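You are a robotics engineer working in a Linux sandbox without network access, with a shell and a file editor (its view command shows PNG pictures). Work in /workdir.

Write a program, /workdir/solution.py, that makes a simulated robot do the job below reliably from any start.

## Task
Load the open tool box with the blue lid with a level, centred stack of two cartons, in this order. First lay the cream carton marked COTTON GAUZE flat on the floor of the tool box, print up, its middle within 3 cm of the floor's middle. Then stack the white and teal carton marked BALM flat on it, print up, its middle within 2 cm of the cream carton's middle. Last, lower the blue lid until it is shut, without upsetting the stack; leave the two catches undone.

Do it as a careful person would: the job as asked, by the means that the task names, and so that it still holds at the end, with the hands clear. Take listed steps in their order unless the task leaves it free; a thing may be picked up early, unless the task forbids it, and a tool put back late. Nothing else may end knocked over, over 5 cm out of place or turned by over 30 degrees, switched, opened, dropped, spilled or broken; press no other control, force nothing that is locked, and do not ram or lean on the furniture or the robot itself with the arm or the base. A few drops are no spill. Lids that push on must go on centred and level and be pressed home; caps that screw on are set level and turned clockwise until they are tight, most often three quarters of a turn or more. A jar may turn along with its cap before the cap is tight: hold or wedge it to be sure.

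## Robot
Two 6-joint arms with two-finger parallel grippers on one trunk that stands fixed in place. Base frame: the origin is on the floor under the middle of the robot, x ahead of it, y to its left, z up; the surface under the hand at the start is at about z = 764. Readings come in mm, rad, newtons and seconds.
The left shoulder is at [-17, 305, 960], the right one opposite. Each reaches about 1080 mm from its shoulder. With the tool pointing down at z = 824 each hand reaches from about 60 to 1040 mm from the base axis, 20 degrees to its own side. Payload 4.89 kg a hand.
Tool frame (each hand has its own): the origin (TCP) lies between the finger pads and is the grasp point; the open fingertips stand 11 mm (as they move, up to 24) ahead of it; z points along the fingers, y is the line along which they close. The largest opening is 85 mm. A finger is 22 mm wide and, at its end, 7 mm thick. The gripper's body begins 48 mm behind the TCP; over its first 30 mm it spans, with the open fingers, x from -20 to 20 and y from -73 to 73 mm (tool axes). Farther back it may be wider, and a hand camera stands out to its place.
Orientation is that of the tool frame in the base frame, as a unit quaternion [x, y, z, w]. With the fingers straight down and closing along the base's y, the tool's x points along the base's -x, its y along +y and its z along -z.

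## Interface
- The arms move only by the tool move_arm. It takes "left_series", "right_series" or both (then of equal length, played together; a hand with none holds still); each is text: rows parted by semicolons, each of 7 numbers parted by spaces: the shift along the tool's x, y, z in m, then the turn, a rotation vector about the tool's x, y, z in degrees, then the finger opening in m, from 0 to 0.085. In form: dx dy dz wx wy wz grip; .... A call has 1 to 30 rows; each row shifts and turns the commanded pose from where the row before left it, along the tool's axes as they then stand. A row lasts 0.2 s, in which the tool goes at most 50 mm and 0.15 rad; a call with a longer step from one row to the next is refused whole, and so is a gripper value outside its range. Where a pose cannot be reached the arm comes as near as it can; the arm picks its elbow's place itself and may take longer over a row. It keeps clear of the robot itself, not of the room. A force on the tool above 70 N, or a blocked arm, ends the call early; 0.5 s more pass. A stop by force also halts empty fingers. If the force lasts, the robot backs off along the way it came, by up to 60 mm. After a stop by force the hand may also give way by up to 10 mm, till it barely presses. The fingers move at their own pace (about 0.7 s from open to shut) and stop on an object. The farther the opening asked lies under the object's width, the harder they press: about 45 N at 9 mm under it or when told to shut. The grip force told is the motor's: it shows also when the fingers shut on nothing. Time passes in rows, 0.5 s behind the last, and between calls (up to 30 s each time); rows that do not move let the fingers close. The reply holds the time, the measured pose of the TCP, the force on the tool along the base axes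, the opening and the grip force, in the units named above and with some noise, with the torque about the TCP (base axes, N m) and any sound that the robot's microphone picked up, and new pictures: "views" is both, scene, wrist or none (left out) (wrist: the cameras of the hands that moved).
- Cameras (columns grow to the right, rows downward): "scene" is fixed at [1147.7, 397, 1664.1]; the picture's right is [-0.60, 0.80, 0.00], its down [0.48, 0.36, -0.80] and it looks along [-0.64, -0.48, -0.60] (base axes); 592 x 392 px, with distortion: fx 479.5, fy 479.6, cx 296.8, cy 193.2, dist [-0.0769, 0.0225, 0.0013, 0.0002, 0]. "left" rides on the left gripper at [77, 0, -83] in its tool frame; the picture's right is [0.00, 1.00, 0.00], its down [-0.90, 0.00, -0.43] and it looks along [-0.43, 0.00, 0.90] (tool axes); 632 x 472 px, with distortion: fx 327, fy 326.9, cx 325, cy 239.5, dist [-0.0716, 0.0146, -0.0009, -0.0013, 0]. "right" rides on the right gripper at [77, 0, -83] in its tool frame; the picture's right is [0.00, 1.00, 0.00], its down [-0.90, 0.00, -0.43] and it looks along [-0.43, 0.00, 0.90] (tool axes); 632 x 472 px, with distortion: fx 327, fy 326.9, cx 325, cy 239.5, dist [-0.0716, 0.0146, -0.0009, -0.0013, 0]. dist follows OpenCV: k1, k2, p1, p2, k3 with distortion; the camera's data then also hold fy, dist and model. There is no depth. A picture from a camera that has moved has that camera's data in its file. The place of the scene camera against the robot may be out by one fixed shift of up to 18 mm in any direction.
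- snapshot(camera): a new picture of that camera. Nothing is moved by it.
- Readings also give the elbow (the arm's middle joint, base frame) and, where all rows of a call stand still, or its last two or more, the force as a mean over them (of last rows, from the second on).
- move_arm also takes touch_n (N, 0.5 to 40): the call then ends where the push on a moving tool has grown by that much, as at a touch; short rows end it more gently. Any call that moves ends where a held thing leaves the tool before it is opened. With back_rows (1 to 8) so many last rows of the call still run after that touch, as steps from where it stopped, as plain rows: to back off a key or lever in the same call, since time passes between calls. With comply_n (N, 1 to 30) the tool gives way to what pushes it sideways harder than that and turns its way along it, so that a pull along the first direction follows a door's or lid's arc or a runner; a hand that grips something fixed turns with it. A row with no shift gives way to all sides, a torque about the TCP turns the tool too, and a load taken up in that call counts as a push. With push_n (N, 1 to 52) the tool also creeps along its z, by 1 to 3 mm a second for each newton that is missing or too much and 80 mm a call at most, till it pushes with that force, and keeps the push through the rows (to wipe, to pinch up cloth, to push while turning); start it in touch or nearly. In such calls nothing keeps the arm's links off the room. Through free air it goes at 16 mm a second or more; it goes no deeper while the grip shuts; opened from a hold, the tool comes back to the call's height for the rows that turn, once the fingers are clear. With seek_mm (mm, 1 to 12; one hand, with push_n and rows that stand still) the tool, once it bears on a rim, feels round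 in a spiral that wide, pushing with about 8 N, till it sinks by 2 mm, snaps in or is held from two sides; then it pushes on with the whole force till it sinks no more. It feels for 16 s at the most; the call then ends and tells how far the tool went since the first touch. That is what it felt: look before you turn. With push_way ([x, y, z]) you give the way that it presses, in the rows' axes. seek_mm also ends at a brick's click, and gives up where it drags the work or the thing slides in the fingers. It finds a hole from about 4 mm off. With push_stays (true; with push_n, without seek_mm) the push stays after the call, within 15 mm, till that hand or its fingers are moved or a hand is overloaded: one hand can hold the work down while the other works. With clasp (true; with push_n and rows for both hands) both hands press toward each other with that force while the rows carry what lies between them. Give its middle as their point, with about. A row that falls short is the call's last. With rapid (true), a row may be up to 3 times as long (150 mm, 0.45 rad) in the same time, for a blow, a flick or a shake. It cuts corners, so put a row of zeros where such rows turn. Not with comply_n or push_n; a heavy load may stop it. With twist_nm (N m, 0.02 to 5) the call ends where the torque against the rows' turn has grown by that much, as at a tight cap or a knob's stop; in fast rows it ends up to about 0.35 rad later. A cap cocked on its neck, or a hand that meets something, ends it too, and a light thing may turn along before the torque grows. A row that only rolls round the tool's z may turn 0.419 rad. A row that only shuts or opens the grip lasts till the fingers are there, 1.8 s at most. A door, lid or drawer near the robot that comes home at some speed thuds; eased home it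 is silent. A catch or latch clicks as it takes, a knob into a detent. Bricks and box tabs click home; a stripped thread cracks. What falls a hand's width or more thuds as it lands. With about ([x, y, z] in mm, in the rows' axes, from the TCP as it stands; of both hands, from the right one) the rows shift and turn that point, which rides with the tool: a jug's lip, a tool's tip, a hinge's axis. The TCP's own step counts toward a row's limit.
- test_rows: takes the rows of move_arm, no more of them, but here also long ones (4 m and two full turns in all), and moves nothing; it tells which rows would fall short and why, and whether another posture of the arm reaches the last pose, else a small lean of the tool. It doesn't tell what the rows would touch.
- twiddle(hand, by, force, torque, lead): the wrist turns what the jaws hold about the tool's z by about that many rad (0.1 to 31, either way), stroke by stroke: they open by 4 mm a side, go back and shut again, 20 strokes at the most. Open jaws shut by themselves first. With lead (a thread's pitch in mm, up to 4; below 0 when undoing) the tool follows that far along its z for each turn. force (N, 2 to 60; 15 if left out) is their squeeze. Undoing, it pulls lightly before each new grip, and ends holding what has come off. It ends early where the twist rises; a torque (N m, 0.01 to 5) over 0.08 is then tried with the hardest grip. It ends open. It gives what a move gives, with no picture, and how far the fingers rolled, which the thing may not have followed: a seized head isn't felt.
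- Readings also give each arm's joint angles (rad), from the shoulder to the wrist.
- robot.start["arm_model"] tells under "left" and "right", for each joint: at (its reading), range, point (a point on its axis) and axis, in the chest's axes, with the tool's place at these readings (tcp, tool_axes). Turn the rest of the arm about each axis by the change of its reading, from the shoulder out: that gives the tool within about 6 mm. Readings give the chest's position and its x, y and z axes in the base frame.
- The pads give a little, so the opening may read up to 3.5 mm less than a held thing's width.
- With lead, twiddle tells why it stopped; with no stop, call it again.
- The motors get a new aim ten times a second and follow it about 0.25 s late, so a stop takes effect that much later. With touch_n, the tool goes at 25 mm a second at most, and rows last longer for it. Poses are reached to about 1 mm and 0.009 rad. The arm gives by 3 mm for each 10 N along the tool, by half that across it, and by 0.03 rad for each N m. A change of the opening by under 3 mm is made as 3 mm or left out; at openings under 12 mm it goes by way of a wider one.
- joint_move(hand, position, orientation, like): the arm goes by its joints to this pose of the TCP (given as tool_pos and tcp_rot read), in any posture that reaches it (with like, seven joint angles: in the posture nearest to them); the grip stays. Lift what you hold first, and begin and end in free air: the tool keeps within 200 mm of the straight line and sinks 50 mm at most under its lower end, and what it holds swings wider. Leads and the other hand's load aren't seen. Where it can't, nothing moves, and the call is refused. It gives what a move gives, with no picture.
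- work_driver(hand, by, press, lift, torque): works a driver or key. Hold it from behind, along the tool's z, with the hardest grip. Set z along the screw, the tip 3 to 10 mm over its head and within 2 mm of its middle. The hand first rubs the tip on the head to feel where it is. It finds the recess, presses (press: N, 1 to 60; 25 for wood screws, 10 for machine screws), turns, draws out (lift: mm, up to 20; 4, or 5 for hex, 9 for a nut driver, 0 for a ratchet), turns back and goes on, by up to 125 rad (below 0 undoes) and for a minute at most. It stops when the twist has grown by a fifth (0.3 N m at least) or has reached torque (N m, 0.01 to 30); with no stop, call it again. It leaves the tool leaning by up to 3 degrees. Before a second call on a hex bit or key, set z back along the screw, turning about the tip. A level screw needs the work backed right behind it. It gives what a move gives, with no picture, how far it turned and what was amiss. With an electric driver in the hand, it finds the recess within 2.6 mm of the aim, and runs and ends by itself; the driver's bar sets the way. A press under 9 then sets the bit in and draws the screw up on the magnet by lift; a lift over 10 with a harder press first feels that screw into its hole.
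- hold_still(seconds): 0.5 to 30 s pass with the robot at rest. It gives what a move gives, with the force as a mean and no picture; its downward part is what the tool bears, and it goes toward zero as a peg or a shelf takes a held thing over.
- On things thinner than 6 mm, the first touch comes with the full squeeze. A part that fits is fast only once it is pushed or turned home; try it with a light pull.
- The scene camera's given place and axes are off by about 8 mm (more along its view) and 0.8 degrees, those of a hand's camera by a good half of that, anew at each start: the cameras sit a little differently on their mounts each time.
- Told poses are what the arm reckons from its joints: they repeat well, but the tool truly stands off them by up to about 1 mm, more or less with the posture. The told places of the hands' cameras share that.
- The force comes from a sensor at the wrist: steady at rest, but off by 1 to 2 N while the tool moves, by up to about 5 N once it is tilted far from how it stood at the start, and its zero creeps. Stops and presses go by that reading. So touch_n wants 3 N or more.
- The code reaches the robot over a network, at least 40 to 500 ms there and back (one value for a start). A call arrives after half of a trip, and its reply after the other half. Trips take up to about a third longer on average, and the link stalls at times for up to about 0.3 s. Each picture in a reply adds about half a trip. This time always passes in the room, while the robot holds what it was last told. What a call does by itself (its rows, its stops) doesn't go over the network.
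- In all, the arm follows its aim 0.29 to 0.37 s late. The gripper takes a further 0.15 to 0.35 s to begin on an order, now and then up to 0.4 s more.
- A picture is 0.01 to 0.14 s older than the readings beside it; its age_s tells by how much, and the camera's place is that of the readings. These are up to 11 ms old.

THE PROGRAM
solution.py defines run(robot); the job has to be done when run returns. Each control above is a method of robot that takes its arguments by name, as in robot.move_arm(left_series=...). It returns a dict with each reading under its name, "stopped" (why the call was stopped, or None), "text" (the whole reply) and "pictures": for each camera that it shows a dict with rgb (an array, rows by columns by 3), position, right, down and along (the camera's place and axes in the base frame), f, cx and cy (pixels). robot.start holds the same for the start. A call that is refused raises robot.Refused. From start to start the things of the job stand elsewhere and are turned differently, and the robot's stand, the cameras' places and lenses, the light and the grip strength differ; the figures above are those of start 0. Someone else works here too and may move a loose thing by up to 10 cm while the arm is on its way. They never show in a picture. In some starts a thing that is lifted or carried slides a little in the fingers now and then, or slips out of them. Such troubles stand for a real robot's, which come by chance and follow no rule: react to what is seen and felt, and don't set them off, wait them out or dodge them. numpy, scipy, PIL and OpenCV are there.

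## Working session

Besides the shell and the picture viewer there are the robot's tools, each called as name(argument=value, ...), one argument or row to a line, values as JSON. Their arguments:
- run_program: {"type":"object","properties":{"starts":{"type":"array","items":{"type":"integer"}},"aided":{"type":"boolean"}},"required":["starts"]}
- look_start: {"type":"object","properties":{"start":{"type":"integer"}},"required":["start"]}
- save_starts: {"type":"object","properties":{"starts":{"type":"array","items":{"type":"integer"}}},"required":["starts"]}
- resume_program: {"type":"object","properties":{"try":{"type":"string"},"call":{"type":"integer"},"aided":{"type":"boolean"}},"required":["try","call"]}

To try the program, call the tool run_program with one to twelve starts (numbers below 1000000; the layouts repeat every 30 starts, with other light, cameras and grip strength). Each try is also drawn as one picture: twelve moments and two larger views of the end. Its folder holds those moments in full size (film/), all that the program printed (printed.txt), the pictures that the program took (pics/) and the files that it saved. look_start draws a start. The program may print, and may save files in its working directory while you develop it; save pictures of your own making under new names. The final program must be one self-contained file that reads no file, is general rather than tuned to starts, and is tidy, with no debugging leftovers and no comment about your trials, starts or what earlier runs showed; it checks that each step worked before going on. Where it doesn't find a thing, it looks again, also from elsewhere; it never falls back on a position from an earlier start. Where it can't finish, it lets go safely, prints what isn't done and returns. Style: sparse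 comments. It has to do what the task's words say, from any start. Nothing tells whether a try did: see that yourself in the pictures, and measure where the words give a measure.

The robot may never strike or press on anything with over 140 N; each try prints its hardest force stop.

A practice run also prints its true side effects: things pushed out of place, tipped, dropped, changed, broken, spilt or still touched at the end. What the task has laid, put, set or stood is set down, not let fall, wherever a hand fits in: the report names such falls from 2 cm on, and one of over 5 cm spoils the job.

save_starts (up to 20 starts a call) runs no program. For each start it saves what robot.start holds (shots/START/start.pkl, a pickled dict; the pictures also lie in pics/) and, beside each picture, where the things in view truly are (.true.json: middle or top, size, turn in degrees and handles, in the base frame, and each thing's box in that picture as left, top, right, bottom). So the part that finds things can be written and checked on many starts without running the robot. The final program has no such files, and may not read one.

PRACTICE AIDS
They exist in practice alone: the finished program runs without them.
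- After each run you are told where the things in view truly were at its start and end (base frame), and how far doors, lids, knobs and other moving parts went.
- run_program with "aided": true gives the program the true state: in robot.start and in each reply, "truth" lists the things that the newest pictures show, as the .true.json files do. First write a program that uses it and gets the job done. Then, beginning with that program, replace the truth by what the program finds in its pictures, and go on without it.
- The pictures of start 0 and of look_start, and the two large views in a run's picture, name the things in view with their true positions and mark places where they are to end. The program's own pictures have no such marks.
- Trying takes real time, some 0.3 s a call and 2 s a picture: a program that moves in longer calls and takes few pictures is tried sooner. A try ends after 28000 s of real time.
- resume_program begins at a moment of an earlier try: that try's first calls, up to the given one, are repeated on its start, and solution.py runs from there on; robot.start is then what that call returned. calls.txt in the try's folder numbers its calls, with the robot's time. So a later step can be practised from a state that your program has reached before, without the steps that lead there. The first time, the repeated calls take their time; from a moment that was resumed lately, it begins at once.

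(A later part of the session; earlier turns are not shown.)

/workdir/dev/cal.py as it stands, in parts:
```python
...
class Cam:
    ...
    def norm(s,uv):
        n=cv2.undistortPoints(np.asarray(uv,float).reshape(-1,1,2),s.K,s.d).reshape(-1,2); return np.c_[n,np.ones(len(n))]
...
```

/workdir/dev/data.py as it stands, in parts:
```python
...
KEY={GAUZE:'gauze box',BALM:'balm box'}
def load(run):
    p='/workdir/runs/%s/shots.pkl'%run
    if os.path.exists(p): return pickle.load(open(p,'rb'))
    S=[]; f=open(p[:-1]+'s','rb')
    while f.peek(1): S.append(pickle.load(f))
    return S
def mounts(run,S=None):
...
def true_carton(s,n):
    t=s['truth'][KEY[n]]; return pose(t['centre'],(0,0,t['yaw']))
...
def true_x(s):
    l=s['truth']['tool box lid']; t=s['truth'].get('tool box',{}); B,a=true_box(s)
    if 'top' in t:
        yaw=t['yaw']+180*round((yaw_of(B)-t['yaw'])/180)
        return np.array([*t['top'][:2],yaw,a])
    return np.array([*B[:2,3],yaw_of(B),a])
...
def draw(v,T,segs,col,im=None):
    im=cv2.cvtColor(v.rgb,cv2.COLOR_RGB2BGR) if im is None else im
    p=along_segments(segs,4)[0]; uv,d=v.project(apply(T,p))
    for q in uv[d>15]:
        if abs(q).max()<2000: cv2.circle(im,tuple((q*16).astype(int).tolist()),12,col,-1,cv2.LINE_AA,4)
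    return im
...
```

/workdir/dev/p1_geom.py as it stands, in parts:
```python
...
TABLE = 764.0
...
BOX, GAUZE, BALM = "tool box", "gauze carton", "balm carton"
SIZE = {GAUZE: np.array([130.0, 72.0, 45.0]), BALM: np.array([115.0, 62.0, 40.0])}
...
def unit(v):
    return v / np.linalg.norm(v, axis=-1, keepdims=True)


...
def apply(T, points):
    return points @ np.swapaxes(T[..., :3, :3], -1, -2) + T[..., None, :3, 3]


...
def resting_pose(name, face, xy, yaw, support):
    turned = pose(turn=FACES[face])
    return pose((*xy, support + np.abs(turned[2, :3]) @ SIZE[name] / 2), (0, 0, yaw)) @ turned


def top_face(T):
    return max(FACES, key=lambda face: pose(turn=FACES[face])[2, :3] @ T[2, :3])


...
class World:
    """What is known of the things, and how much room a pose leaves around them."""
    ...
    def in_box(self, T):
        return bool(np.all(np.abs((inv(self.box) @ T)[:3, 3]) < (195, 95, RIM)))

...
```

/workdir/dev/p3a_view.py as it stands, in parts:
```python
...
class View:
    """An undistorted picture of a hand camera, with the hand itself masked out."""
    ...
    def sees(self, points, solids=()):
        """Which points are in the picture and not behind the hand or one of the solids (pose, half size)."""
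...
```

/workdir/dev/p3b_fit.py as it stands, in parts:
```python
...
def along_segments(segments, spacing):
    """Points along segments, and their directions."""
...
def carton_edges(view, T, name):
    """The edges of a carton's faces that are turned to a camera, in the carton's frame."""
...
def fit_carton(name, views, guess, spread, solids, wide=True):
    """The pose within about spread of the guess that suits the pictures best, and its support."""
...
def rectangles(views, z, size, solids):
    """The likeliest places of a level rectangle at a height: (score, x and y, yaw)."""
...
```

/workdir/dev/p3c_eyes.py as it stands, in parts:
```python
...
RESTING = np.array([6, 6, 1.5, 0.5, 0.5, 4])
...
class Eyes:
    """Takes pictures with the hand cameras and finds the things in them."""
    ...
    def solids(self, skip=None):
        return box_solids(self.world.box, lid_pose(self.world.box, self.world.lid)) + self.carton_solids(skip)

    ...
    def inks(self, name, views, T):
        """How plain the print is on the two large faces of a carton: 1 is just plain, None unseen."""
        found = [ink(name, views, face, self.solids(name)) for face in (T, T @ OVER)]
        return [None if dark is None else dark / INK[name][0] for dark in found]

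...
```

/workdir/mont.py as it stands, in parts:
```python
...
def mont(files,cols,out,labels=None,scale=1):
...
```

```bash
cd /workdir && cat mont.py; for s in 31 34 38; do echo == $s; cat runs/020_start$s/printed.txt; done; cd dev; python3 - <<'E'
exec(open('data.py').read())
for r in (31,34,38):
    S=load('020_start%d'%r)
    print(r,len(S))
    for i,s in enumerate(S):
        if i>=8:
            t=s['truth']; print(i,s['cam'],s['tag'][-40:],s['tool'][:3,3].round(),[(k[:4],np.round(t[k]['centre']).tolist(),t[k].get('yaw'),t[k].get('tilt')) for k in ('gauze box','balm box')])
    print(true_x(S[-1]), S[-1]['truth']['gauze box'])
E
```

```text
import cv2,numpy as np,sys
def mont(files,cols,out,labels=None,scale=1):
    ims=[cv2.imread(f) if isinstance(f,str) else f for f in files]
    ims=[cv2.resize(i,None,fx=scale,fy=scale,interpolation=cv2.INTER_AREA) for i in ims]
    h=max(i.shape[0] for i in ims);w=max(i.shape[1] for i in ims)
    rows=(len(ims)+cols-1)//cols
    M=np.zeros((rows*h,cols*w,3),np.uint8)
    for k,i in enumerate(ims):
        i=i.copy()
        if labels: cv2.putText(i,str(labels[k]),(5,20),0,0.7,(0,255,255),2)
        M[k//cols*h:k//cols*h+i.shape[0],k%cols*w:k%cols*w+i.shape[1]]=i
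    cv2.imwrite(out,M)
== 31
Looking again: the balm carton isn't where it was
#17 find balm (array([279., -30., 784.]), 'print', 0)
t 160+2.3  [623. -77. 966.] ['heard: thud']
DROP balm [133. -14. 199.]
Looking again: the balm carton slipped out of the fingers
#22 find balm (array([621., -75., 789.]), 'print', 0)
#26 find balm (array([641., -86., 788.]), 'print', 1)
Giving up: no way to take the balm carton
Not done: the balm carton is not in its place; the lid is not shut
== 34
t 129+2.4  [580. -12. 966.] ['heard: thud']
DROP balm [ -1.   1. 199.]
Looking again: the balm carton slipped out of the fingers
#17 find balm (array([579., -35., 832.]), 'print', 0)
#21 find balm (array([579., -13., 832.]), 'print', 0)
Done.
== 38
Looking again: the gauze carton isn't where it was
#12 find gauz (array([497.,   9., 786.]), 'print', 0)
#16 find gauz (array([451.,   9., 787.]), 'print', 0)
DROP gauz [181. -31. 205.]
Looking again: the gauze carton slipped out of the fingers
#21 find gauz None
#24 find gauz None
#27 find gauz None
#30 find gauz None
#33 find gauz None
#36 find gauz None
Giving up: couldn't find the gauze carton
Not done: the gauze carton is not in its place; the balm carton is not in its place; the lid is not shut
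31 26
8 left advance/transfer/grip/confirm [436.  81. 870.] [('gauz', [437.0, 80.0, 786.0], -90.0, 0), ('balm', [292.0, 37.0, 784.0], -90.0, 0)]
9 left advance/transfer/grip/confirm [437.  81. 784.] [('gauz', [437.0, 80.0, 786.0], -90.0, 0), ('balm', [292.0, 37.0, 784.0], -90.0, 0)]
10 left do/advance/transfer/set_down [754. -94. 970.] [('gauz', [755.0, -94.0, 973.0], -1.0, 0), ('balm', [292.0, 37.0, 784.0], -90.0, 0)]
11 left do/advance/transfer/confirm [755. -96. 968.] [('gauz', [757.0, -96.0, 790.0], -2.0, 0), ('balm', [292.0, 37.0, 784.0], -90.0, 0)]
12 left advance/transfer/grip/confirm [292.  35. 872.] [('gauz', [757.0, -96.0, 790.0], -2.0, 0), ('balm', [292.0, 37.0, 784.0], -90.0, 0)]
13 left advance/transfer/grip/confirm [291.  38. 786.] [('gauz', [757.0, -96.0, 790.0], -2.0, 0), ('balm', [280.0, -31.0, 784.0], -90.0, 0)]
14 left do/look_again/views_of/views_from [ 327.  102. 1106.] [('gauz', [757.0, -96.0, 790.0], -2.0, 0), ('balm', [280.0, -31.0, 784.0], -90.0, 0)]
15 left do/look_again/views_of/views_from [ 218.   38. 1106.] [('gauz', [757.0, -96.0, 790.0], -2.0, 0), ('balm', [280.0, -31.0, 784.0], -90.0, 0)]
16 left do/look_again/views_of/views_from [ 329.  -24. 1108.] [('gauz', [757.0, -96.0, 790.0], -2.0, 0), ('balm', [280.0, -31.0, 784.0], -90.0, 0)]
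17 left advance/transfer/grip/confirm [278. -30. 874.] [('gauz', [757.0, -96.0, 790.0], -2.0, 0), ('balm', [280.0, -31.0, 784.0], -90.0, 0)]
18 left advance/transfer/grip/confirm [279. -29. 786.] [('gauz', [757.0, -96.0, 790.0], -2.0, 0), ('balm', [280.0, -31.0, 784.0], -90.0, 0)]
19 left do/look_again/views_of/views_from [ 659.  -14. 1106.] [('gauz', [757.0, -96.0, 790.0], -2.0, 0), ('balm', [622.0, -76.0, 788.0], 77.0, 0)]
20 left do/look_again/views_of/views_from [ 552.   46. 1083.] [('gauz', [757.0, -96.0, 790.0], -2.0, 0), ('balm', [622.0, -76.0, 788.0], 77.0, 0)]
21 left do/look_again/views_of/views_from [ 550.  -77. 1107.] [('gauz', [757.0, -96.0, 790.0], -2.0, 0), ('balm', [622.0, -76.0, 788.0], 77.0, 0)]
22 left <genexpr>/<lambda>/slide/confirm [621. -76. 884.] [('gauz', [757.0, -96.0, 790.0], -2.0, 0), ('balm', [622.0, -76.0, 788.0], 77.0, 0)]
23 left slide/look_again/views_of/views_from [ 679.  -24. 1106.] [('gauz', [757.0, -96.0, 790.0], -2.0, 0), ('balm', [642.0, -87.0, 788.0], 78.0, 0)]
24 left slide/look_again/views_of/views_from [ 572.   36. 1084.] [('gauz', [757.0, -96.0, 790.0], -2.0, 0), ('balm', [642.0, -87.0, 788.0], 78.0, 0)]
25 left slide/look_again/views_of/views_from [ 570.  -87. 1106.] [('gauz', [757.0, -96.0, 790.0], -2.0, 0), ('balm', [642.0, -87.0, 788.0], 78.0, 0)]
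[757. -94. 178. 105.] {'name': 'gauze box', 'centre': [757.0, -96.0, 790.0], 'size': [130.0, 72.0, 45.0], 'yaw': -2.0, 'tilt': 0, 'foot_top_z': [768.0, 813.0]}
34 25
8 left advance/transfer/grip/confirm [280. 191. 872.] [('gauz', [280.0, 192.0, 786.0], -90.0, 0), ('balm', [266.0, 46.0, 784.0], -90.0, 0)]
9 left advance/transfer/grip/confirm [279. 192. 784.] [('gauz', [280.0, 192.0, 786.0], -90.0, 0), ('balm', [266.0, 46.0, 784.0], -90.0, 0)]
10 left do/advance/transfer/set_down [579. -10. 967.] [('gauz', [579.0, -10.0, 968.0], 0.0, 0), ('balm', [266.0, 46.0, 784.0], -90.0, 0)]
11 left do/advance/transfer/confirm [578. -10. 969.] [('gauz', [580.0, -10.0, 790.0], 0.0, 0), ('balm', [266.0, 46.0, 784.0], -90.0, 0)]
12 left advance/transfer/grip/confirm [266.  47. 875.] [('gauz', [580.0, -10.0, 790.0], 0.0, 0), ('balm', [266.0, 46.0, 784.0], -90.0, 0)]
13 left advance/transfer/grip/confirm [266.  46. 787.] [('gauz', [580.0, -10.0, 790.0], 0.0, 0), ('balm', [266.0, 46.0, 784.0], -90.0, 0)]
14 left do/look_again/views_of/views_from [ 616.   50. 1106.] [('gauz', [580.0, -11.0, 790.0], 0.0, 0), ('balm', [580.0, -34.0, 833.0], 1.0, 0)]
15 left do/look_again/views_of/views_from [ 507.  -10. 1107.] [('gauz', [580.0, -11.0, 790.0], 0.0, 0), ('balm', [580.0, -34.0, 833.0], 1.0, 0)]
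16 left do/look_again/views_of/views_from [ 616.  -74. 1106.] [('gauz', [580.0, -11.0, 790.0], 0.0, 0), ('balm', [580.0, -34.0, 833.0], 1.0, 0)]
17 left <genexpr>/<lambda>/slide/confirm [580. -35. 927.] [('gauz', [580.0, -11.0, 790.0], 0.0, 0), ('balm', [580.0, -34.0, 833.0], 1.0, 0)]
18 left slide/look_again/views_of/views_from [ 617.   54. 1107.] [('gauz', [580.0, 11.0, 790.0], 0.0, 0), ('balm', [580.0, -12.0, 833.0], 1.0, 0)]
19 left slide/look_again/views_of/views_from [ 506.  -11. 1105.] [('gauz', [580.0, 11.0, 790.0], 0.0, 0), ('balm', [580.0, -12.0, 833.0], 1.0, 0)]
20 left slide/look_again/views_of/views_from [ 616.  -72. 1106.] [('gauz', [580.0, 11.0, 790.0], 0.0, 0), ('balm', [580.0, -12.0, 833.0], 1.0, 0)]
21 left advance/transfer/grip/confirm [580. -12. 968.] [('gauz', [580.0, 11.0, 790.0], 0.0, 0), ('balm', [580.0, -12.0, 833.0], 1.0, 0)]
22 left advance/transfer/grip/confirm [580. -12. 836.] [('gauz', [580.0, 11.0, 790.0], 0.0, 0), ('balm', [580.0, -12.0, 833.0], 1.0, 0)]
23 left do/advance/transfer/set_down [580. -12. 968.] [('gauz', [580.0, 11.0, 790.0], -1.0, 0), ('balm', [581.0, -12.0, 965.0], -180.0, 1)]
24 left do/advance/transfer/confirm [579. -12. 968.] [('gauz', [580.0, 11.0, 790.0], -1.0, 0), ('balm', [580.0, -10.0, 833.0], 180.0, 0)]
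[ 580.  -11. -180.  105.] {'name': 'gauze box', 'centre': [580.0, 11.0, 790.0], 'size': [130.0, 72.0, 45.0], 'yaw': -1.0, 'tilt': 0, 'foot_top_z': [768.0, 813.0]}
38 36
8 left advance/transfer/grip/confirm [459. -61. 870.] [('gauz', [497.0, 10.0, 786.0], -90.0, 0), ('balm', [267.0, 209.0, 784.0], -90.0, 0)]
9 left do/look_again/views_of/views_from [ 495.    2. 1107.] [('gauz', [497.0, 10.0, 786.0], -90.0, 0), ('balm', [267.0, 209.0, 784.0], -90.0, 0)]
10 left do/look_again/views_of/views_from [ 387.  -61. 1106.] [('gauz', [497.0, 10.0, 786.0], -90.0, 0), ('balm', [267.0, 209.0, 784.0], -90.0, 0)]
11 left do/look_again/views_of/views_from [ 496. -124. 1106.] [('gauz', [497.0, 10.0, 786.0], -90.0, 0), ('balm', [267.0, 209.0, 784.0], -90.0, 0)]
12 left <genexpr>/<lambda>/slide/confirm [497.   9. 883.] [('gauz', [497.0, 10.0, 786.0], -90.0, 0), ('balm', [267.0, 209.0, 784.0], -90.0, 0)]
13 left slide/look_again/views_of/views_from [ 485.   74. 1106.] [('gauz', [451.0, 11.0, 786.0], -88.0, 0), ('balm', [267.0, 209.0, 784.0], -90.0, 0)]
14 left slide/look_again/views_of/views_from [ 376.   10. 1106.] [('gauz', [451.0, 11.0, 786.0], -88.0, 0), ('balm', [267.0, 209.0, 784.0], -90.0, 0)]
15 left slide/look_again/views_of/views_from [ 485.  -52. 1106.] [('gauz', [451.0, 11.0, 786.0], -88.0, 0), ('balm', [267.0, 209.0, 784.0], -90.0, 0)]
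16 left advance/transfer/grip/confirm [451.  10. 871.] [('gauz', [451.0, 11.0, 786.0], -88.0, 0), ('balm', [267.0, 209.0, 784.0], -90.0, 0)]
17 left advance/transfer/grip/confirm [451.  11. 784.] [('gauz', [451.0, 11.0, 786.0], -88.0, 0), ('balm', [267.0, 209.0, 784.0], -90.0, 0)]
18 left do/look_again/views_of/views_from [ 602.   52. 1105.] [('gauz', [602.0, -22.0, 833.0], -91.0, 90), ('balm', [267.0, 209.0, 784.0], -90.0, 0)]
19 left do/look_again/views_of/views_from [ 493.  -11. 1107.] [('gauz', [602.0, -22.0, 833.0], -91.0, 90), ('balm', [267.0, 209.0, 784.0], -90.0, 0)]
20 left do/look_again/views_of/views_from [ 602.  -75. 1106.] [('gauz', [602.0, -22.0, 833.0], -91.0, 90), ('balm', [267.0, 209.0, 784.0], -90.0, 0)]
21 left locate/more_views/views_of/views_from [ 380.  190. 1185.] [('gauz', [602.0, -22.0, 833.0], -91.0, 90), ('balm', [267.0, 209.0, 784.0], -90.0, 0)]
22 left locate/more_views/views_of/views_from [ 291.  100. 1185.] [('gauz', [602.0, -22.0, 833.0], -91.0, 90), ('balm', [267.0, 209.0, 784.0], -90.0, 0)]
23 left locate/more_views/views_of/views_from [ 380.   11. 1183.] [('gauz', [602.0, -22.0, 833.0], -91.0, 90), ('balm', [267.0, 209.0, 784.0], -90.0, 0)]
24 left locate/more_views/views_of/views_from [ 650.  -12. 1185.] [('gauz', [602.0, -22.0, 833.0], -91.0, 90), ('balm', [267.0, 209.0, 784.0], -90.0, 0)]
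25 left locate/more_views/views_of/views_from [ 411.   38. 1093.] [('gauz', [602.0, -22.0, 833.0], -91.0, 90), ('balm', [267.0, 209.0, 784.0], -90.0, 0)]
26 left locate/more_views/views_of/views_from [ 560. -100. 1185.] [('gauz', [602.0, -22.0, 833.0], -91.0, 90), ('balm', [267.0, 209.0, 784.0], -90.0, 0)]
27 left locate/more_views/views_of/views_from [ 420.  -90. 1184.] [('gauz', [602.0, -22.0, 833.0], -91.0, 90), ('balm', [267.0, 209.0, 784.0], -90.0, 0)]
28 left locate/more_views/views_of/views_from [ 182.  -42. 1094.] [('gauz', [602.0, -22.0, 833.0], -91.0, 90), ('balm', [267.0, 209.0, 784.0], -90.0, 0)]
29 left locate/more_views/views_of/views_from [ 330. -180. 1183.] [('gauz', [602.0, -22.0, 833.0], -91.0, 90), ('balm', [267.0, 209.0, 784.0], -90.0, 0)]
30 left locate/more_views/views_of/views_from [ 354.  457. 1186.] [('gauz', [602.0, -22.0, 833.0], -91.0, 90), ('balm', [267.0, 209.0, 784.0], -90.0, 0)]
31 left locate/more_views/views_of/views_from [ 323.  335. 1185.] [('gauz', [602.0, -22.0, 833.0], -91.0, 90), ('balm', [267.0, 209.0, 784.0], -90.0, 0)]
32 left locate/more_views/views_of/views_from [ 444.  302. 1185.] [('gauz', [602.0, -22.0, 833.0], -91.0, 90), ('balm', [267.0, 209.0, 784.0], -90.0, 0)]
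33 left locate/more_views/views_of/views_from [ 681.  291. 1184.] [('gauz', [602.0, -22.0, 833.0], -91.0, 90), ('balm', [267.0, 209.0, 784.0], -90.0, 0)]
34 left locate/more_views/views_of/views_from [ 591.  200. 1185.] [('gauz', [602.0, -22.0, 833.0], -91.0, 90), ('balm', [267.0, 209.0, 784.0], -90.0, 0)]
35 left locate/more_views/views_of/views_from [ 680.  111. 1184.] [('gauz', [602.0, -22.0, 833.0], -91.0, 90), ('balm', [267.0, 209.0, 784.0], -90.0, 0)]
[ 750.  -40. -180.  105.] {'name': 'gauze box', 'centre': [602.0, -22.0, 833.0], 'size': [130.0, 72.0, 45.0], 'yaw': -91.0, 'tilt': 90, 'foot_top_z': [768.0, 898.0]}
```

```bash
cd /workdir/dev; python3 - <<'E'
exec(open('data.py').read())
S=load('020_start38'); ims=[cv2.cvtColor(S[i]['pic']['rgb'],cv2.COLOR_RGB2BGR) for i in (18,19,20,24,25,26)]
mont(ims,3,'/workdir/m.png',[18,19,20,24,25,26],0.8)
E
ls ../runs/020_start34; tail -5 ../runs/020_start34/calls.txt
```

```text
calls.txt
film
film.png
pics
printed.txt
shots.pks
solution.py
74 239.7 s move_arm
75 246.2 s move_arm
76 246.6 s snapshot
77 251.9 s move_arm
78 256.8 s move_arm
```

View /workdir/m.png

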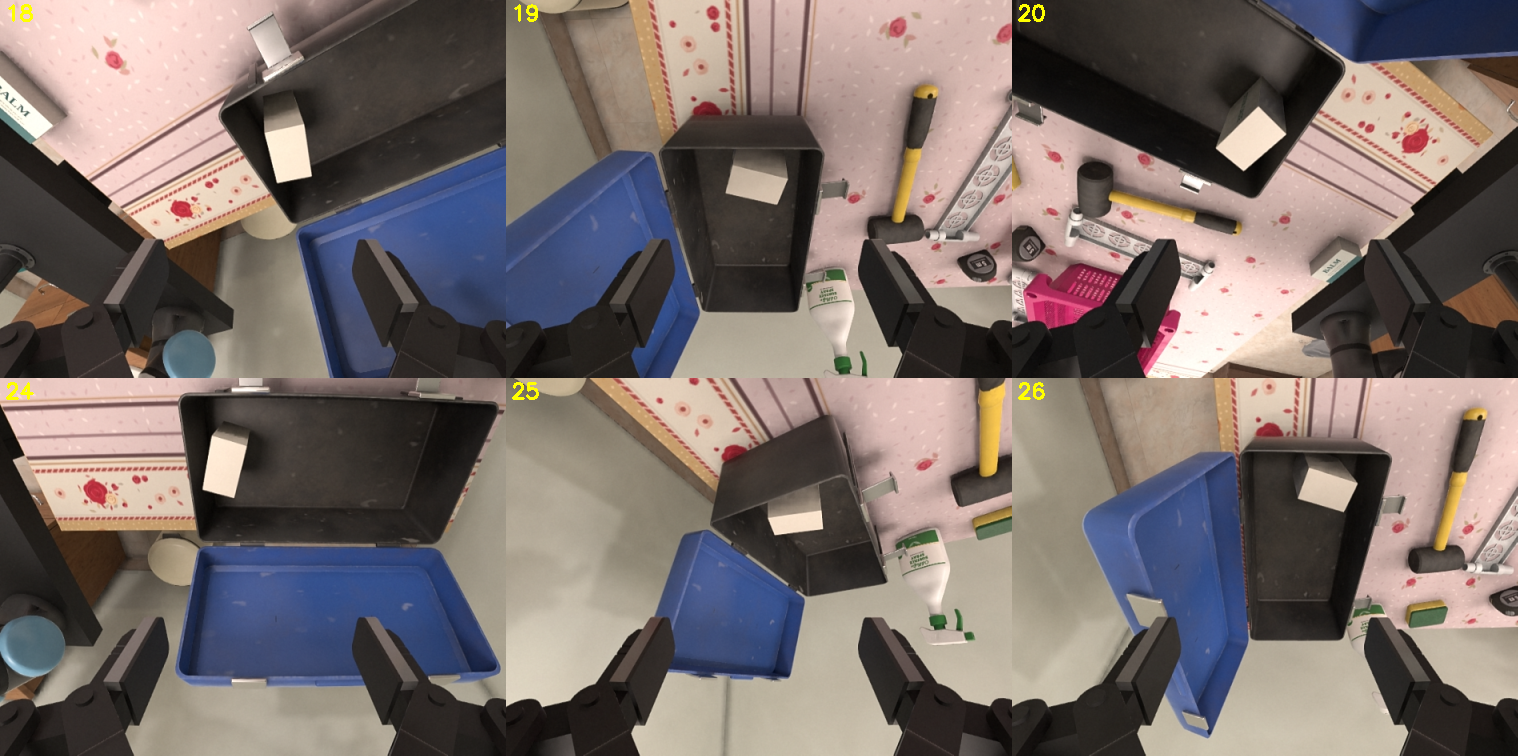

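```bash
cd /workdir/dev; cat > t38.py <<'E'
exec(open('data.py').read())
run='020_start38'; S=load(run); M=mounts(run,S)
def V(ids): return [View(S[i]['pic'],S[i]['tool'],S[i]['opening'],M[S[i]['cam']]) for i in ids]
w=World(); s=S[18]; w.box,w.lid,w.cartons=s['box'],s['lid'],s['cartons']; E=Eyes(None,w,None)
for ids in ((18,19,20),(18,19,20,24,25,26)):
  views=V(ids); solids=E.solids(GAUZE)
  for z in (894,898):
    for score,xy,yaw in rectangles(views,z,(45,72),solids)[:2]:
        g=resting_pose(GAUZE,'end',xy,yaw,768); T,sup=fit_carton(GAUZE,views,g,RESTING,solids,wide=False)
        print(ids,z,round(score,2),xy,yaw,T[:3,3],round(sup,2),E.inks(GAUZE,views,T),[[round(unit(v.T[:3,3]-T[:3,3])@T[:3,2],2) for v in views]])
E
python3 t38.py
```

```text
(18, 19, 20) 894 0.8 [602. -24.] 164 [601.34 -23.88 833.66] 0.84 [None, None] [[np.float64(0.0), np.float64(0.49), np.float64(-0.23)]]
(18, 19, 20) 894 0.5 [648. 284.] 84 [646.   284.02 833.53] 0.13 [None, np.float64(0.5363845825195312)] [[np.float64(-0.41), np.float64(-0.62), np.float64(-0.79)]]
(18, 19, 20) 898 0.91 [602. -24.] 164 [601.34 -23.88 833.66] 0.84 [None, None] [[np.float64(0.0), np.float64(0.49), np.float64(-0.23)]]
(18, 19, 20) 898 0.51 [644. 280.] 84 [644.65 282.27 830.69] 0.15 [None, np.float64(0.46410338083902997)] [[np.float64(-0.41), np.float64(-0.61), np.float64(-0.79)]]
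(18, 19, 20, 24, 25, 26) 894 0.81 [602. -24.] 164 [601.42 -23.84 833.57] 0.85 [None, None] [[np.float64(-0.0), np.float64(0.49), np.float64(-0.23), np.float64(-0.04), np.float64(0.74), np.float64(0.24)]]
(18, 19, 20, 24, 25, 26) 894 0.5 [648. 282.] 84 [646.96 282.88 832.43] 0.12 [None, np.float64(0.42860953013102204)] [[np.float64(-0.4), np.float64(-0.64), np.float64(-0.78), np.float64(-0.43), np.float64(-0.5), np.float64(-0.68)]]
(18, 19, 20, 24, 25, 26) 898 0.92 [602. -24.] 164 [601.42 -23.84 833.57] 0.85 [None, None] [[np.float64(-0.0), np.float64(0.49), np.float64(-0.23), np.float64(-0.04), np.float64(0.74), np.float64(0.24)]]
(18, 19, 20, 24, 25, 26) 898 0.51 [644. 278.] 84 [644.28 278.44 833.13] 0.13 [None, np.float64(0.09306589762369792)] [[np.float64(-0.4), np.float64(-0.63), np.float64(-0.79), np.float64(-0.44), np.float64(-0.48), np.float64(-0.68)]]
```

```bash
cd /workdir/dev; cat > ti.py <<'E'
exec(open('data.py').read())
for d in sorted(glob.glob('/workdir/runs/01[56]_*')+glob.glob('/workdir/runs/020_*')):
    run=os.path.basename(d); S=load(run); M=mounts(run,S); out=[]
    for i,s in enumerate(S):
        if not s['tag'].endswith('confirm'): continue
        v=View(s['pic'],s['tool'],s['opening'],M[s['cam']]); w=World(); w.box,w.lid,w.cartons=s['box'],s['lid'],s['cartons']; E=Eyes(None,w,None)
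        n=min(w.cartons,key=lambda n:np.linalg.norm((w.cartons[n][:3,3]-s['tool'][:3,3])*(1,1,.1)))
        g=w.cartons[n]
        if np.linalg.norm(g[:3,3]-s['truth'][KEY[n]]['centre'])>12: continue
        T,sup=fit_carton(n,[v],g,RESTING,E.solids(n),wide=False); f,b=E.inks(n,[v],T)
        o='%s%s%.2f/%s/%s'%(n[0],top_face(g)[0],sup,'-' if f is None else '%.1f'%f,'-' if b is None else '%.1f'%b)
        if n==BALM and s['tag'].endswith('transfer/confirm') and w.in_box(g):
            w.cartons[n]=T
            G,sg=fit_carton(GAUZE,[v],w.cartons[GAUZE],RESTING,E.solids(GAUZE)); o+=' [G %.2f %s %s]'%(sg,(G[:3,3]-s['truth'][KEY[GAUZE]]['centre']).round(),E.inks(GAUZE,[v],G))
        out.append(o)
    print(run,' '.join(out))
E
python3 ti.py
```

```text
015_start6 gp0.94/7.2/- gp0.88/7.6/- gp0.95/4.4/- bp0.84/3.5/- bp0.79/1.4/- bp0.92/3.6/- [G 0.92 [-0.  1.  3.] [None, None]]
016_start11 gp0.94/7.1/- gp0.86/8.3/- gp0.95/5.2/- bp0.87/3.4/- bp0.71/1.2/- bp0.89/2.7/- [G 0.87 [ 0. -3.  1.] [None, None]]
016_start13 gp0.93/8.2/- gp0.82/7.6/- gp0.96/5.7/- bp0.92/3.3/- bp0.84/1.5/- bp0.91/3.2/- [G 0.74 [ 1.  0. -0.] [None, None]]
016_start14 gp0.89/7.3/- gp0.84/1.1/- gp0.94/4.5/- bp0.90/3.2/- bp0.79/1.2/- bp0.88/3.1/- bp0.82/1.4/- bp0.89/3.7/- [G 0.86 [ 2. -2. -1.] [None, None]]
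016_start15 gp0.92/7.1/- gp0.85/7.6/- gp0.95/4.6/- bp0.87/3.3/- bp0.82/-1.0/- bp0.88/3.0/- [G 0.85 [ 1. -0.  1.] [None, None]]
016_start16 gp0.93/7.4/- gp0.86/1.0/- gp0.94/5.3/- bp0.86/3.1/- bp0.84/0.6/- bp0.83/3.5/- [G 0.90 [ 1. -1.  0.] [None, None]]
016_start17 gp0.93/7.1/- gp0.83/8.2/- gp0.88/7.3/- gp0.81/7.7/- gp0.95/3.9/- bp0.86/2.7/- bp0.86/0.8/- bp0.86/3.5/- [G 0.89 [-1.  0. -1.] [None, None]]
016_start22 gp0.94/7.2/- gp0.95/6.8/- gp0.84/7.7/- gp0.95/4.6/- bp0.94/3.4/- bp0.90/3.2/- bp0.93/3.1/- [G 0.90 [-1. -0.  2.] [None, None]]
016_start23 gp0.92/7.0/- gp0.83/7.4/- gp0.92/7.0/- gp0.84/7.1/- gp0.95/4.4/- bp0.86/3.3/- bp0.79/1.4/- bp0.88/2.3/- [G 0.83 [1. 2. 1.] [None, None]]
016_start24 gp0.93/7.9/- gp0.81/8.1/- gp0.95/6.2/- bp0.86/3.2/- bp0.80/1.6/- bp0.91/2.8/- [G 0.76 [ 1. -0. -0.] [None, None]]
016_start25 gp0.92/7.3/- gp0.88/8.5/- gp0.95/5.5/- bp0.91/3.3/- bp0.86/1.2/- bp0.89/2.5/- [G 0.91 [-0. -1.  0.] [None, None]]
016_start8 gp0.93/7.4/- gp0.88/7.2/- gp0.95/5.3/- bp0.89/3.3/- bp0.86/1.4/- bp0.89/2.7/- [G 0.83 [-1. -0.  1.] [None, None]]
016_start9 gp0.92/7.0/- gp0.89/8.4/- gp0.95/4.2/- bp0.94/3.5/- bp0.91/3.1/- bp0.93/3.1/- [G 0.92 [-1. -1.  1.] [None, None]]
020_start30 gp0.93/6.2/- gp0.87/7.9/- go0.81/-/- go0.81/-/- go0.89/-/- gp0.92/4.1/- bp0.84/3.0/- bp0.83/3.0/- bp0.83/0.6/- bp0.79/3.6/- [G 0.87 [ 1. -0.  1.] [None, None]]
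020_start31 gp0.90/6.0/- gp0.82/6.9/- gp0.95/4.9/- bp0.88/3.1/- bp0.94/3.2/- bp0.90/1.3/- bp0.81/3.3/-
020_start32 gp0.93/8.5/- gp0.88/7.9/- gp0.96/6.0/- bp0.93/3.3/- bp0.83/1.7/- bb0.92/-/0.1 bb0.90/-/0.1 bo0.88/-/0.1 bo0.87/-/- bo0.88/-/0.1 bo0.86/-/- bo0.85/3.1/- bo0.79/3.1/- bp0.95/3.9/- [G 0.67 [ 0. -0.  0.] [None, None]]
020_start33 gp0.94/7.2/- gp0.80/7.2/- gp0.93/7.0/- gp0.85/6.5/- gp0.95/2.8/- bp0.86/3.3/- bp0.87/3.3/- bp0.83/1.8/- bp0.79/3.6/- [G 0.91 [-1.  0. -0.] [None, None]]
020_start34 gp0.94/8.6/- gp0.86/9.7/- gp0.95/6.7/- bp0.94/3.3/- bp0.81/1.5/- bp0.87/3.2/- bp0.93/3.3/- bp0.81/2.3/- bp0.93/3.7/- [G 0.72 [ -8. -22.   0.] [None, None]]
020_start35 gp0.90/5.2/- gp0.92/6.6/- gp0.87/7.7/- gp0.95/5.3/- bp0.90/3.3/- bp0.84/3.3/- bp0.91/-/- bp0.94/3.0/- bp0.92/2.3/- bp0.92/2.6/- [G 0.92 [-0.  3.  3.] [None, None]]
020_start36 gp0.92/6.3/- gp0.85/7.2/- gp0.94/6.6/- gp0.80/7.9/- gp0.94/3.8/- bp0.88/3.4/- bp0.82/1.0/- bp0.87/3.4/- bp0.82/1.1/- bp0.89/2.8/- [G 0.90 [1. 1. 2.] [None, None]]
020_start37 gp0.88/6.8/- gp0.82/8.6/- gp0.95/4.7/- bp0.84/3.3/- bp0.80/1.1/- bp0.93/3.7/- bp0.91/3.5/- bp0.82/3.5/- [G 0.89 [0. 2. 1.] [None, None]]
020_start38 gp0.83/6.5/- gp0.93/7.4/- gp0.90/6.5/-
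020_start39 gp0.90/7.2/- gp0.80/4.1/- gp0.95/5.2/- gp0.92/8.8/- gp0.96/3.6/- bp0.94/3.5/- bp0.91/2.1/- bp0.94/2.9/- [G 0.92 [-1. -0.  0.] [None, None]]
```

```bash
cd /workdir/dev; cat > ti2.py <<'E'
exec(open('data.py').read())
ims=[]
for d in sorted(glob.glob('/workdir/runs/01[56]_*')+glob.glob('/workdir/runs/020_*')):
    run=os.path.basename(d); S=load(run); M=mounts(run,S); out=[]
    for i,s in enumerate(S):
        if not s['tag'].endswith('set_down'): continue
        w=World(); w.box,w.lid,w.cartons=s['box'],s['lid'],dict(s['cartons']); E=Eyes(None,w,None)
        if not (w.in_box(w.cartons[GAUZE]) and np.linalg.norm(s['tool'][:2,3]-w.cartons[GAUZE][:2,3])<100 and s['truth']['balm box']['centre'][2]>900): continue
        v=View(s['pic'],s['tool'],s['opening'],M[s['cam']])
        w.cartons[BALM]=true_carton(s,BALM)
        G,sg=fit_carton(GAUZE,[v],w.cartons[GAUZE],RESTING,E.solids(GAUZE))
        n=v.sees(apply(G,along_segments(carton_edges(v,G,GAUZE),3)[0]),E.solids(GAUZE)).sum()
        out.append(' [G %.2f n%d %s]'%(sg,n,(G[:3,3]-s['truth'][KEY[GAUZE]]['centre']).round()))
        ims.append(draw(v,G,carton_edges(v,G,GAUZE),(0,255,0)))
    print(run,' '.join(out))
mont(ims[:6],3,'/workdir/m.png',None,0.7)
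run='020_start34'; S=load(run); M=mounts(run,S)
for ids in ((14,15,16),(18,19,20)):
    s=S[ids[0]]; w=World(); w.box,w.lid,w.cartons=s['box'],s['lid'],dict(s['cartons']); E=Eyes(None,w,None)
    V=[View(S[i]['pic'],S[i]['tool'],S[i]['opening'],M[S[i]['cam']]) for i in ids]
    w.cartons[BALM]=true_carton(s,BALM)
    for level in (TABLE,):
        for score,xy,yaw in rectangles(V,level+45+4,SIZE[GAUZE][:2],E.solids(GAUZE))[:3]:
            T,sup=fit_carton(GAUZE,V,resting_pose(GAUZE,'print',xy,yaw,768),RESTING,E.solids(GAUZE),wide=False); print(ids,round(score,2),xy,yaw,T[:3,3],round(sup,2),s['truth']['gauze box']['centre'])
    T,sup=fit_carton(GAUZE,V,w.cartons[GAUZE],RESTING,E.solids(GAUZE)); print('track',T[:3,3],sup)
E
python3 ti2.py
```

```text
015_start6  [G 0.91 n40 [1. 1. 3.]]
016_start11  [G 0.87 n45 [ 1.  0. -0.]]
016_start13  [G 0.91 n46 [-0. -1. -0.]]
016_start14  [G 0.89 n38 [ 0.  0. -1.]]
016_start15  [G 0.88 n40 [-0. -0.  1.]]
016_start16  [G 0.93 n120 [1. 0. 0.]]
016_start17  [G 0.92 n132 [-1.  0.  1.]]
016_start22  [G 0.25 n0 [-1.  0.  1.]]
016_start23  [G 0.90 n42 [-0.  1.  2.]]
016_start24  [G 0.87 n39 [-0. -0. -0.]]
016_start25  [G 0.86 n44 [ 1. -2.  1.]]
016_start8  [G 0.93 n48 [-0. -0.  1.]]
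016_start9  [G 0.77 n28 [-1. -2.  0.]]
020_start30  [G 0.88 n114 [1. 1. 2.]]
020_start31 
020_start32  [G 0.25 n0 [ 0. -0.  0.]]
020_start33  [G 0.86 n44 [-1.  1. -1.]]
020_start34  [G 0.85 n38 [ 1. -2.  0.]]
020_start35  [G 0.70 n28 [-1.  2.  3.]]
020_start36  [G 0.87 n44 [0. 1. 2.]]
020_start37  [G 0.92 n45 [0. 2. 2.]]
020_start38 
020_start39  [G 0.25 n0 [-1. -1.  0.]]
(14, 15, 16) 0.65 [580. -12.] 0 [580.18 -11.49 790.02] 0.88 [580.0, -11.0, 790.0]
(14, 15, 16) 0.45 [ 950. -102.] 88 [ 949.22 -102.63  790.03] 0.33 [580.0, -11.0, 790.0]
(14, 15, 16) 0.45 [968. 154.] 16 [969.32 154.48 789.78] 0.33 [580.0, -11.0, 790.0]
track [580.16 -11.51 789.93] 0.8779020589069515
(18, 19, 20) 0.65 [580.  10.] 0 [580.46  10.32 790.02] 0.85 [580.0, 11.0, 790.0]
(18, 19, 20) 0.44 [844. -86.] 92 [844.43 -86.31 789.43] 0.38 [580.0, 11.0, 790.0]
(18, 19, 20) 0.44 [948.  26.] 92 [947.09  27.74 789.83] 0.33 [580.0, 11.0, 790.0]
track [580.49  10.3  789.96] 0.8524656380544056
```

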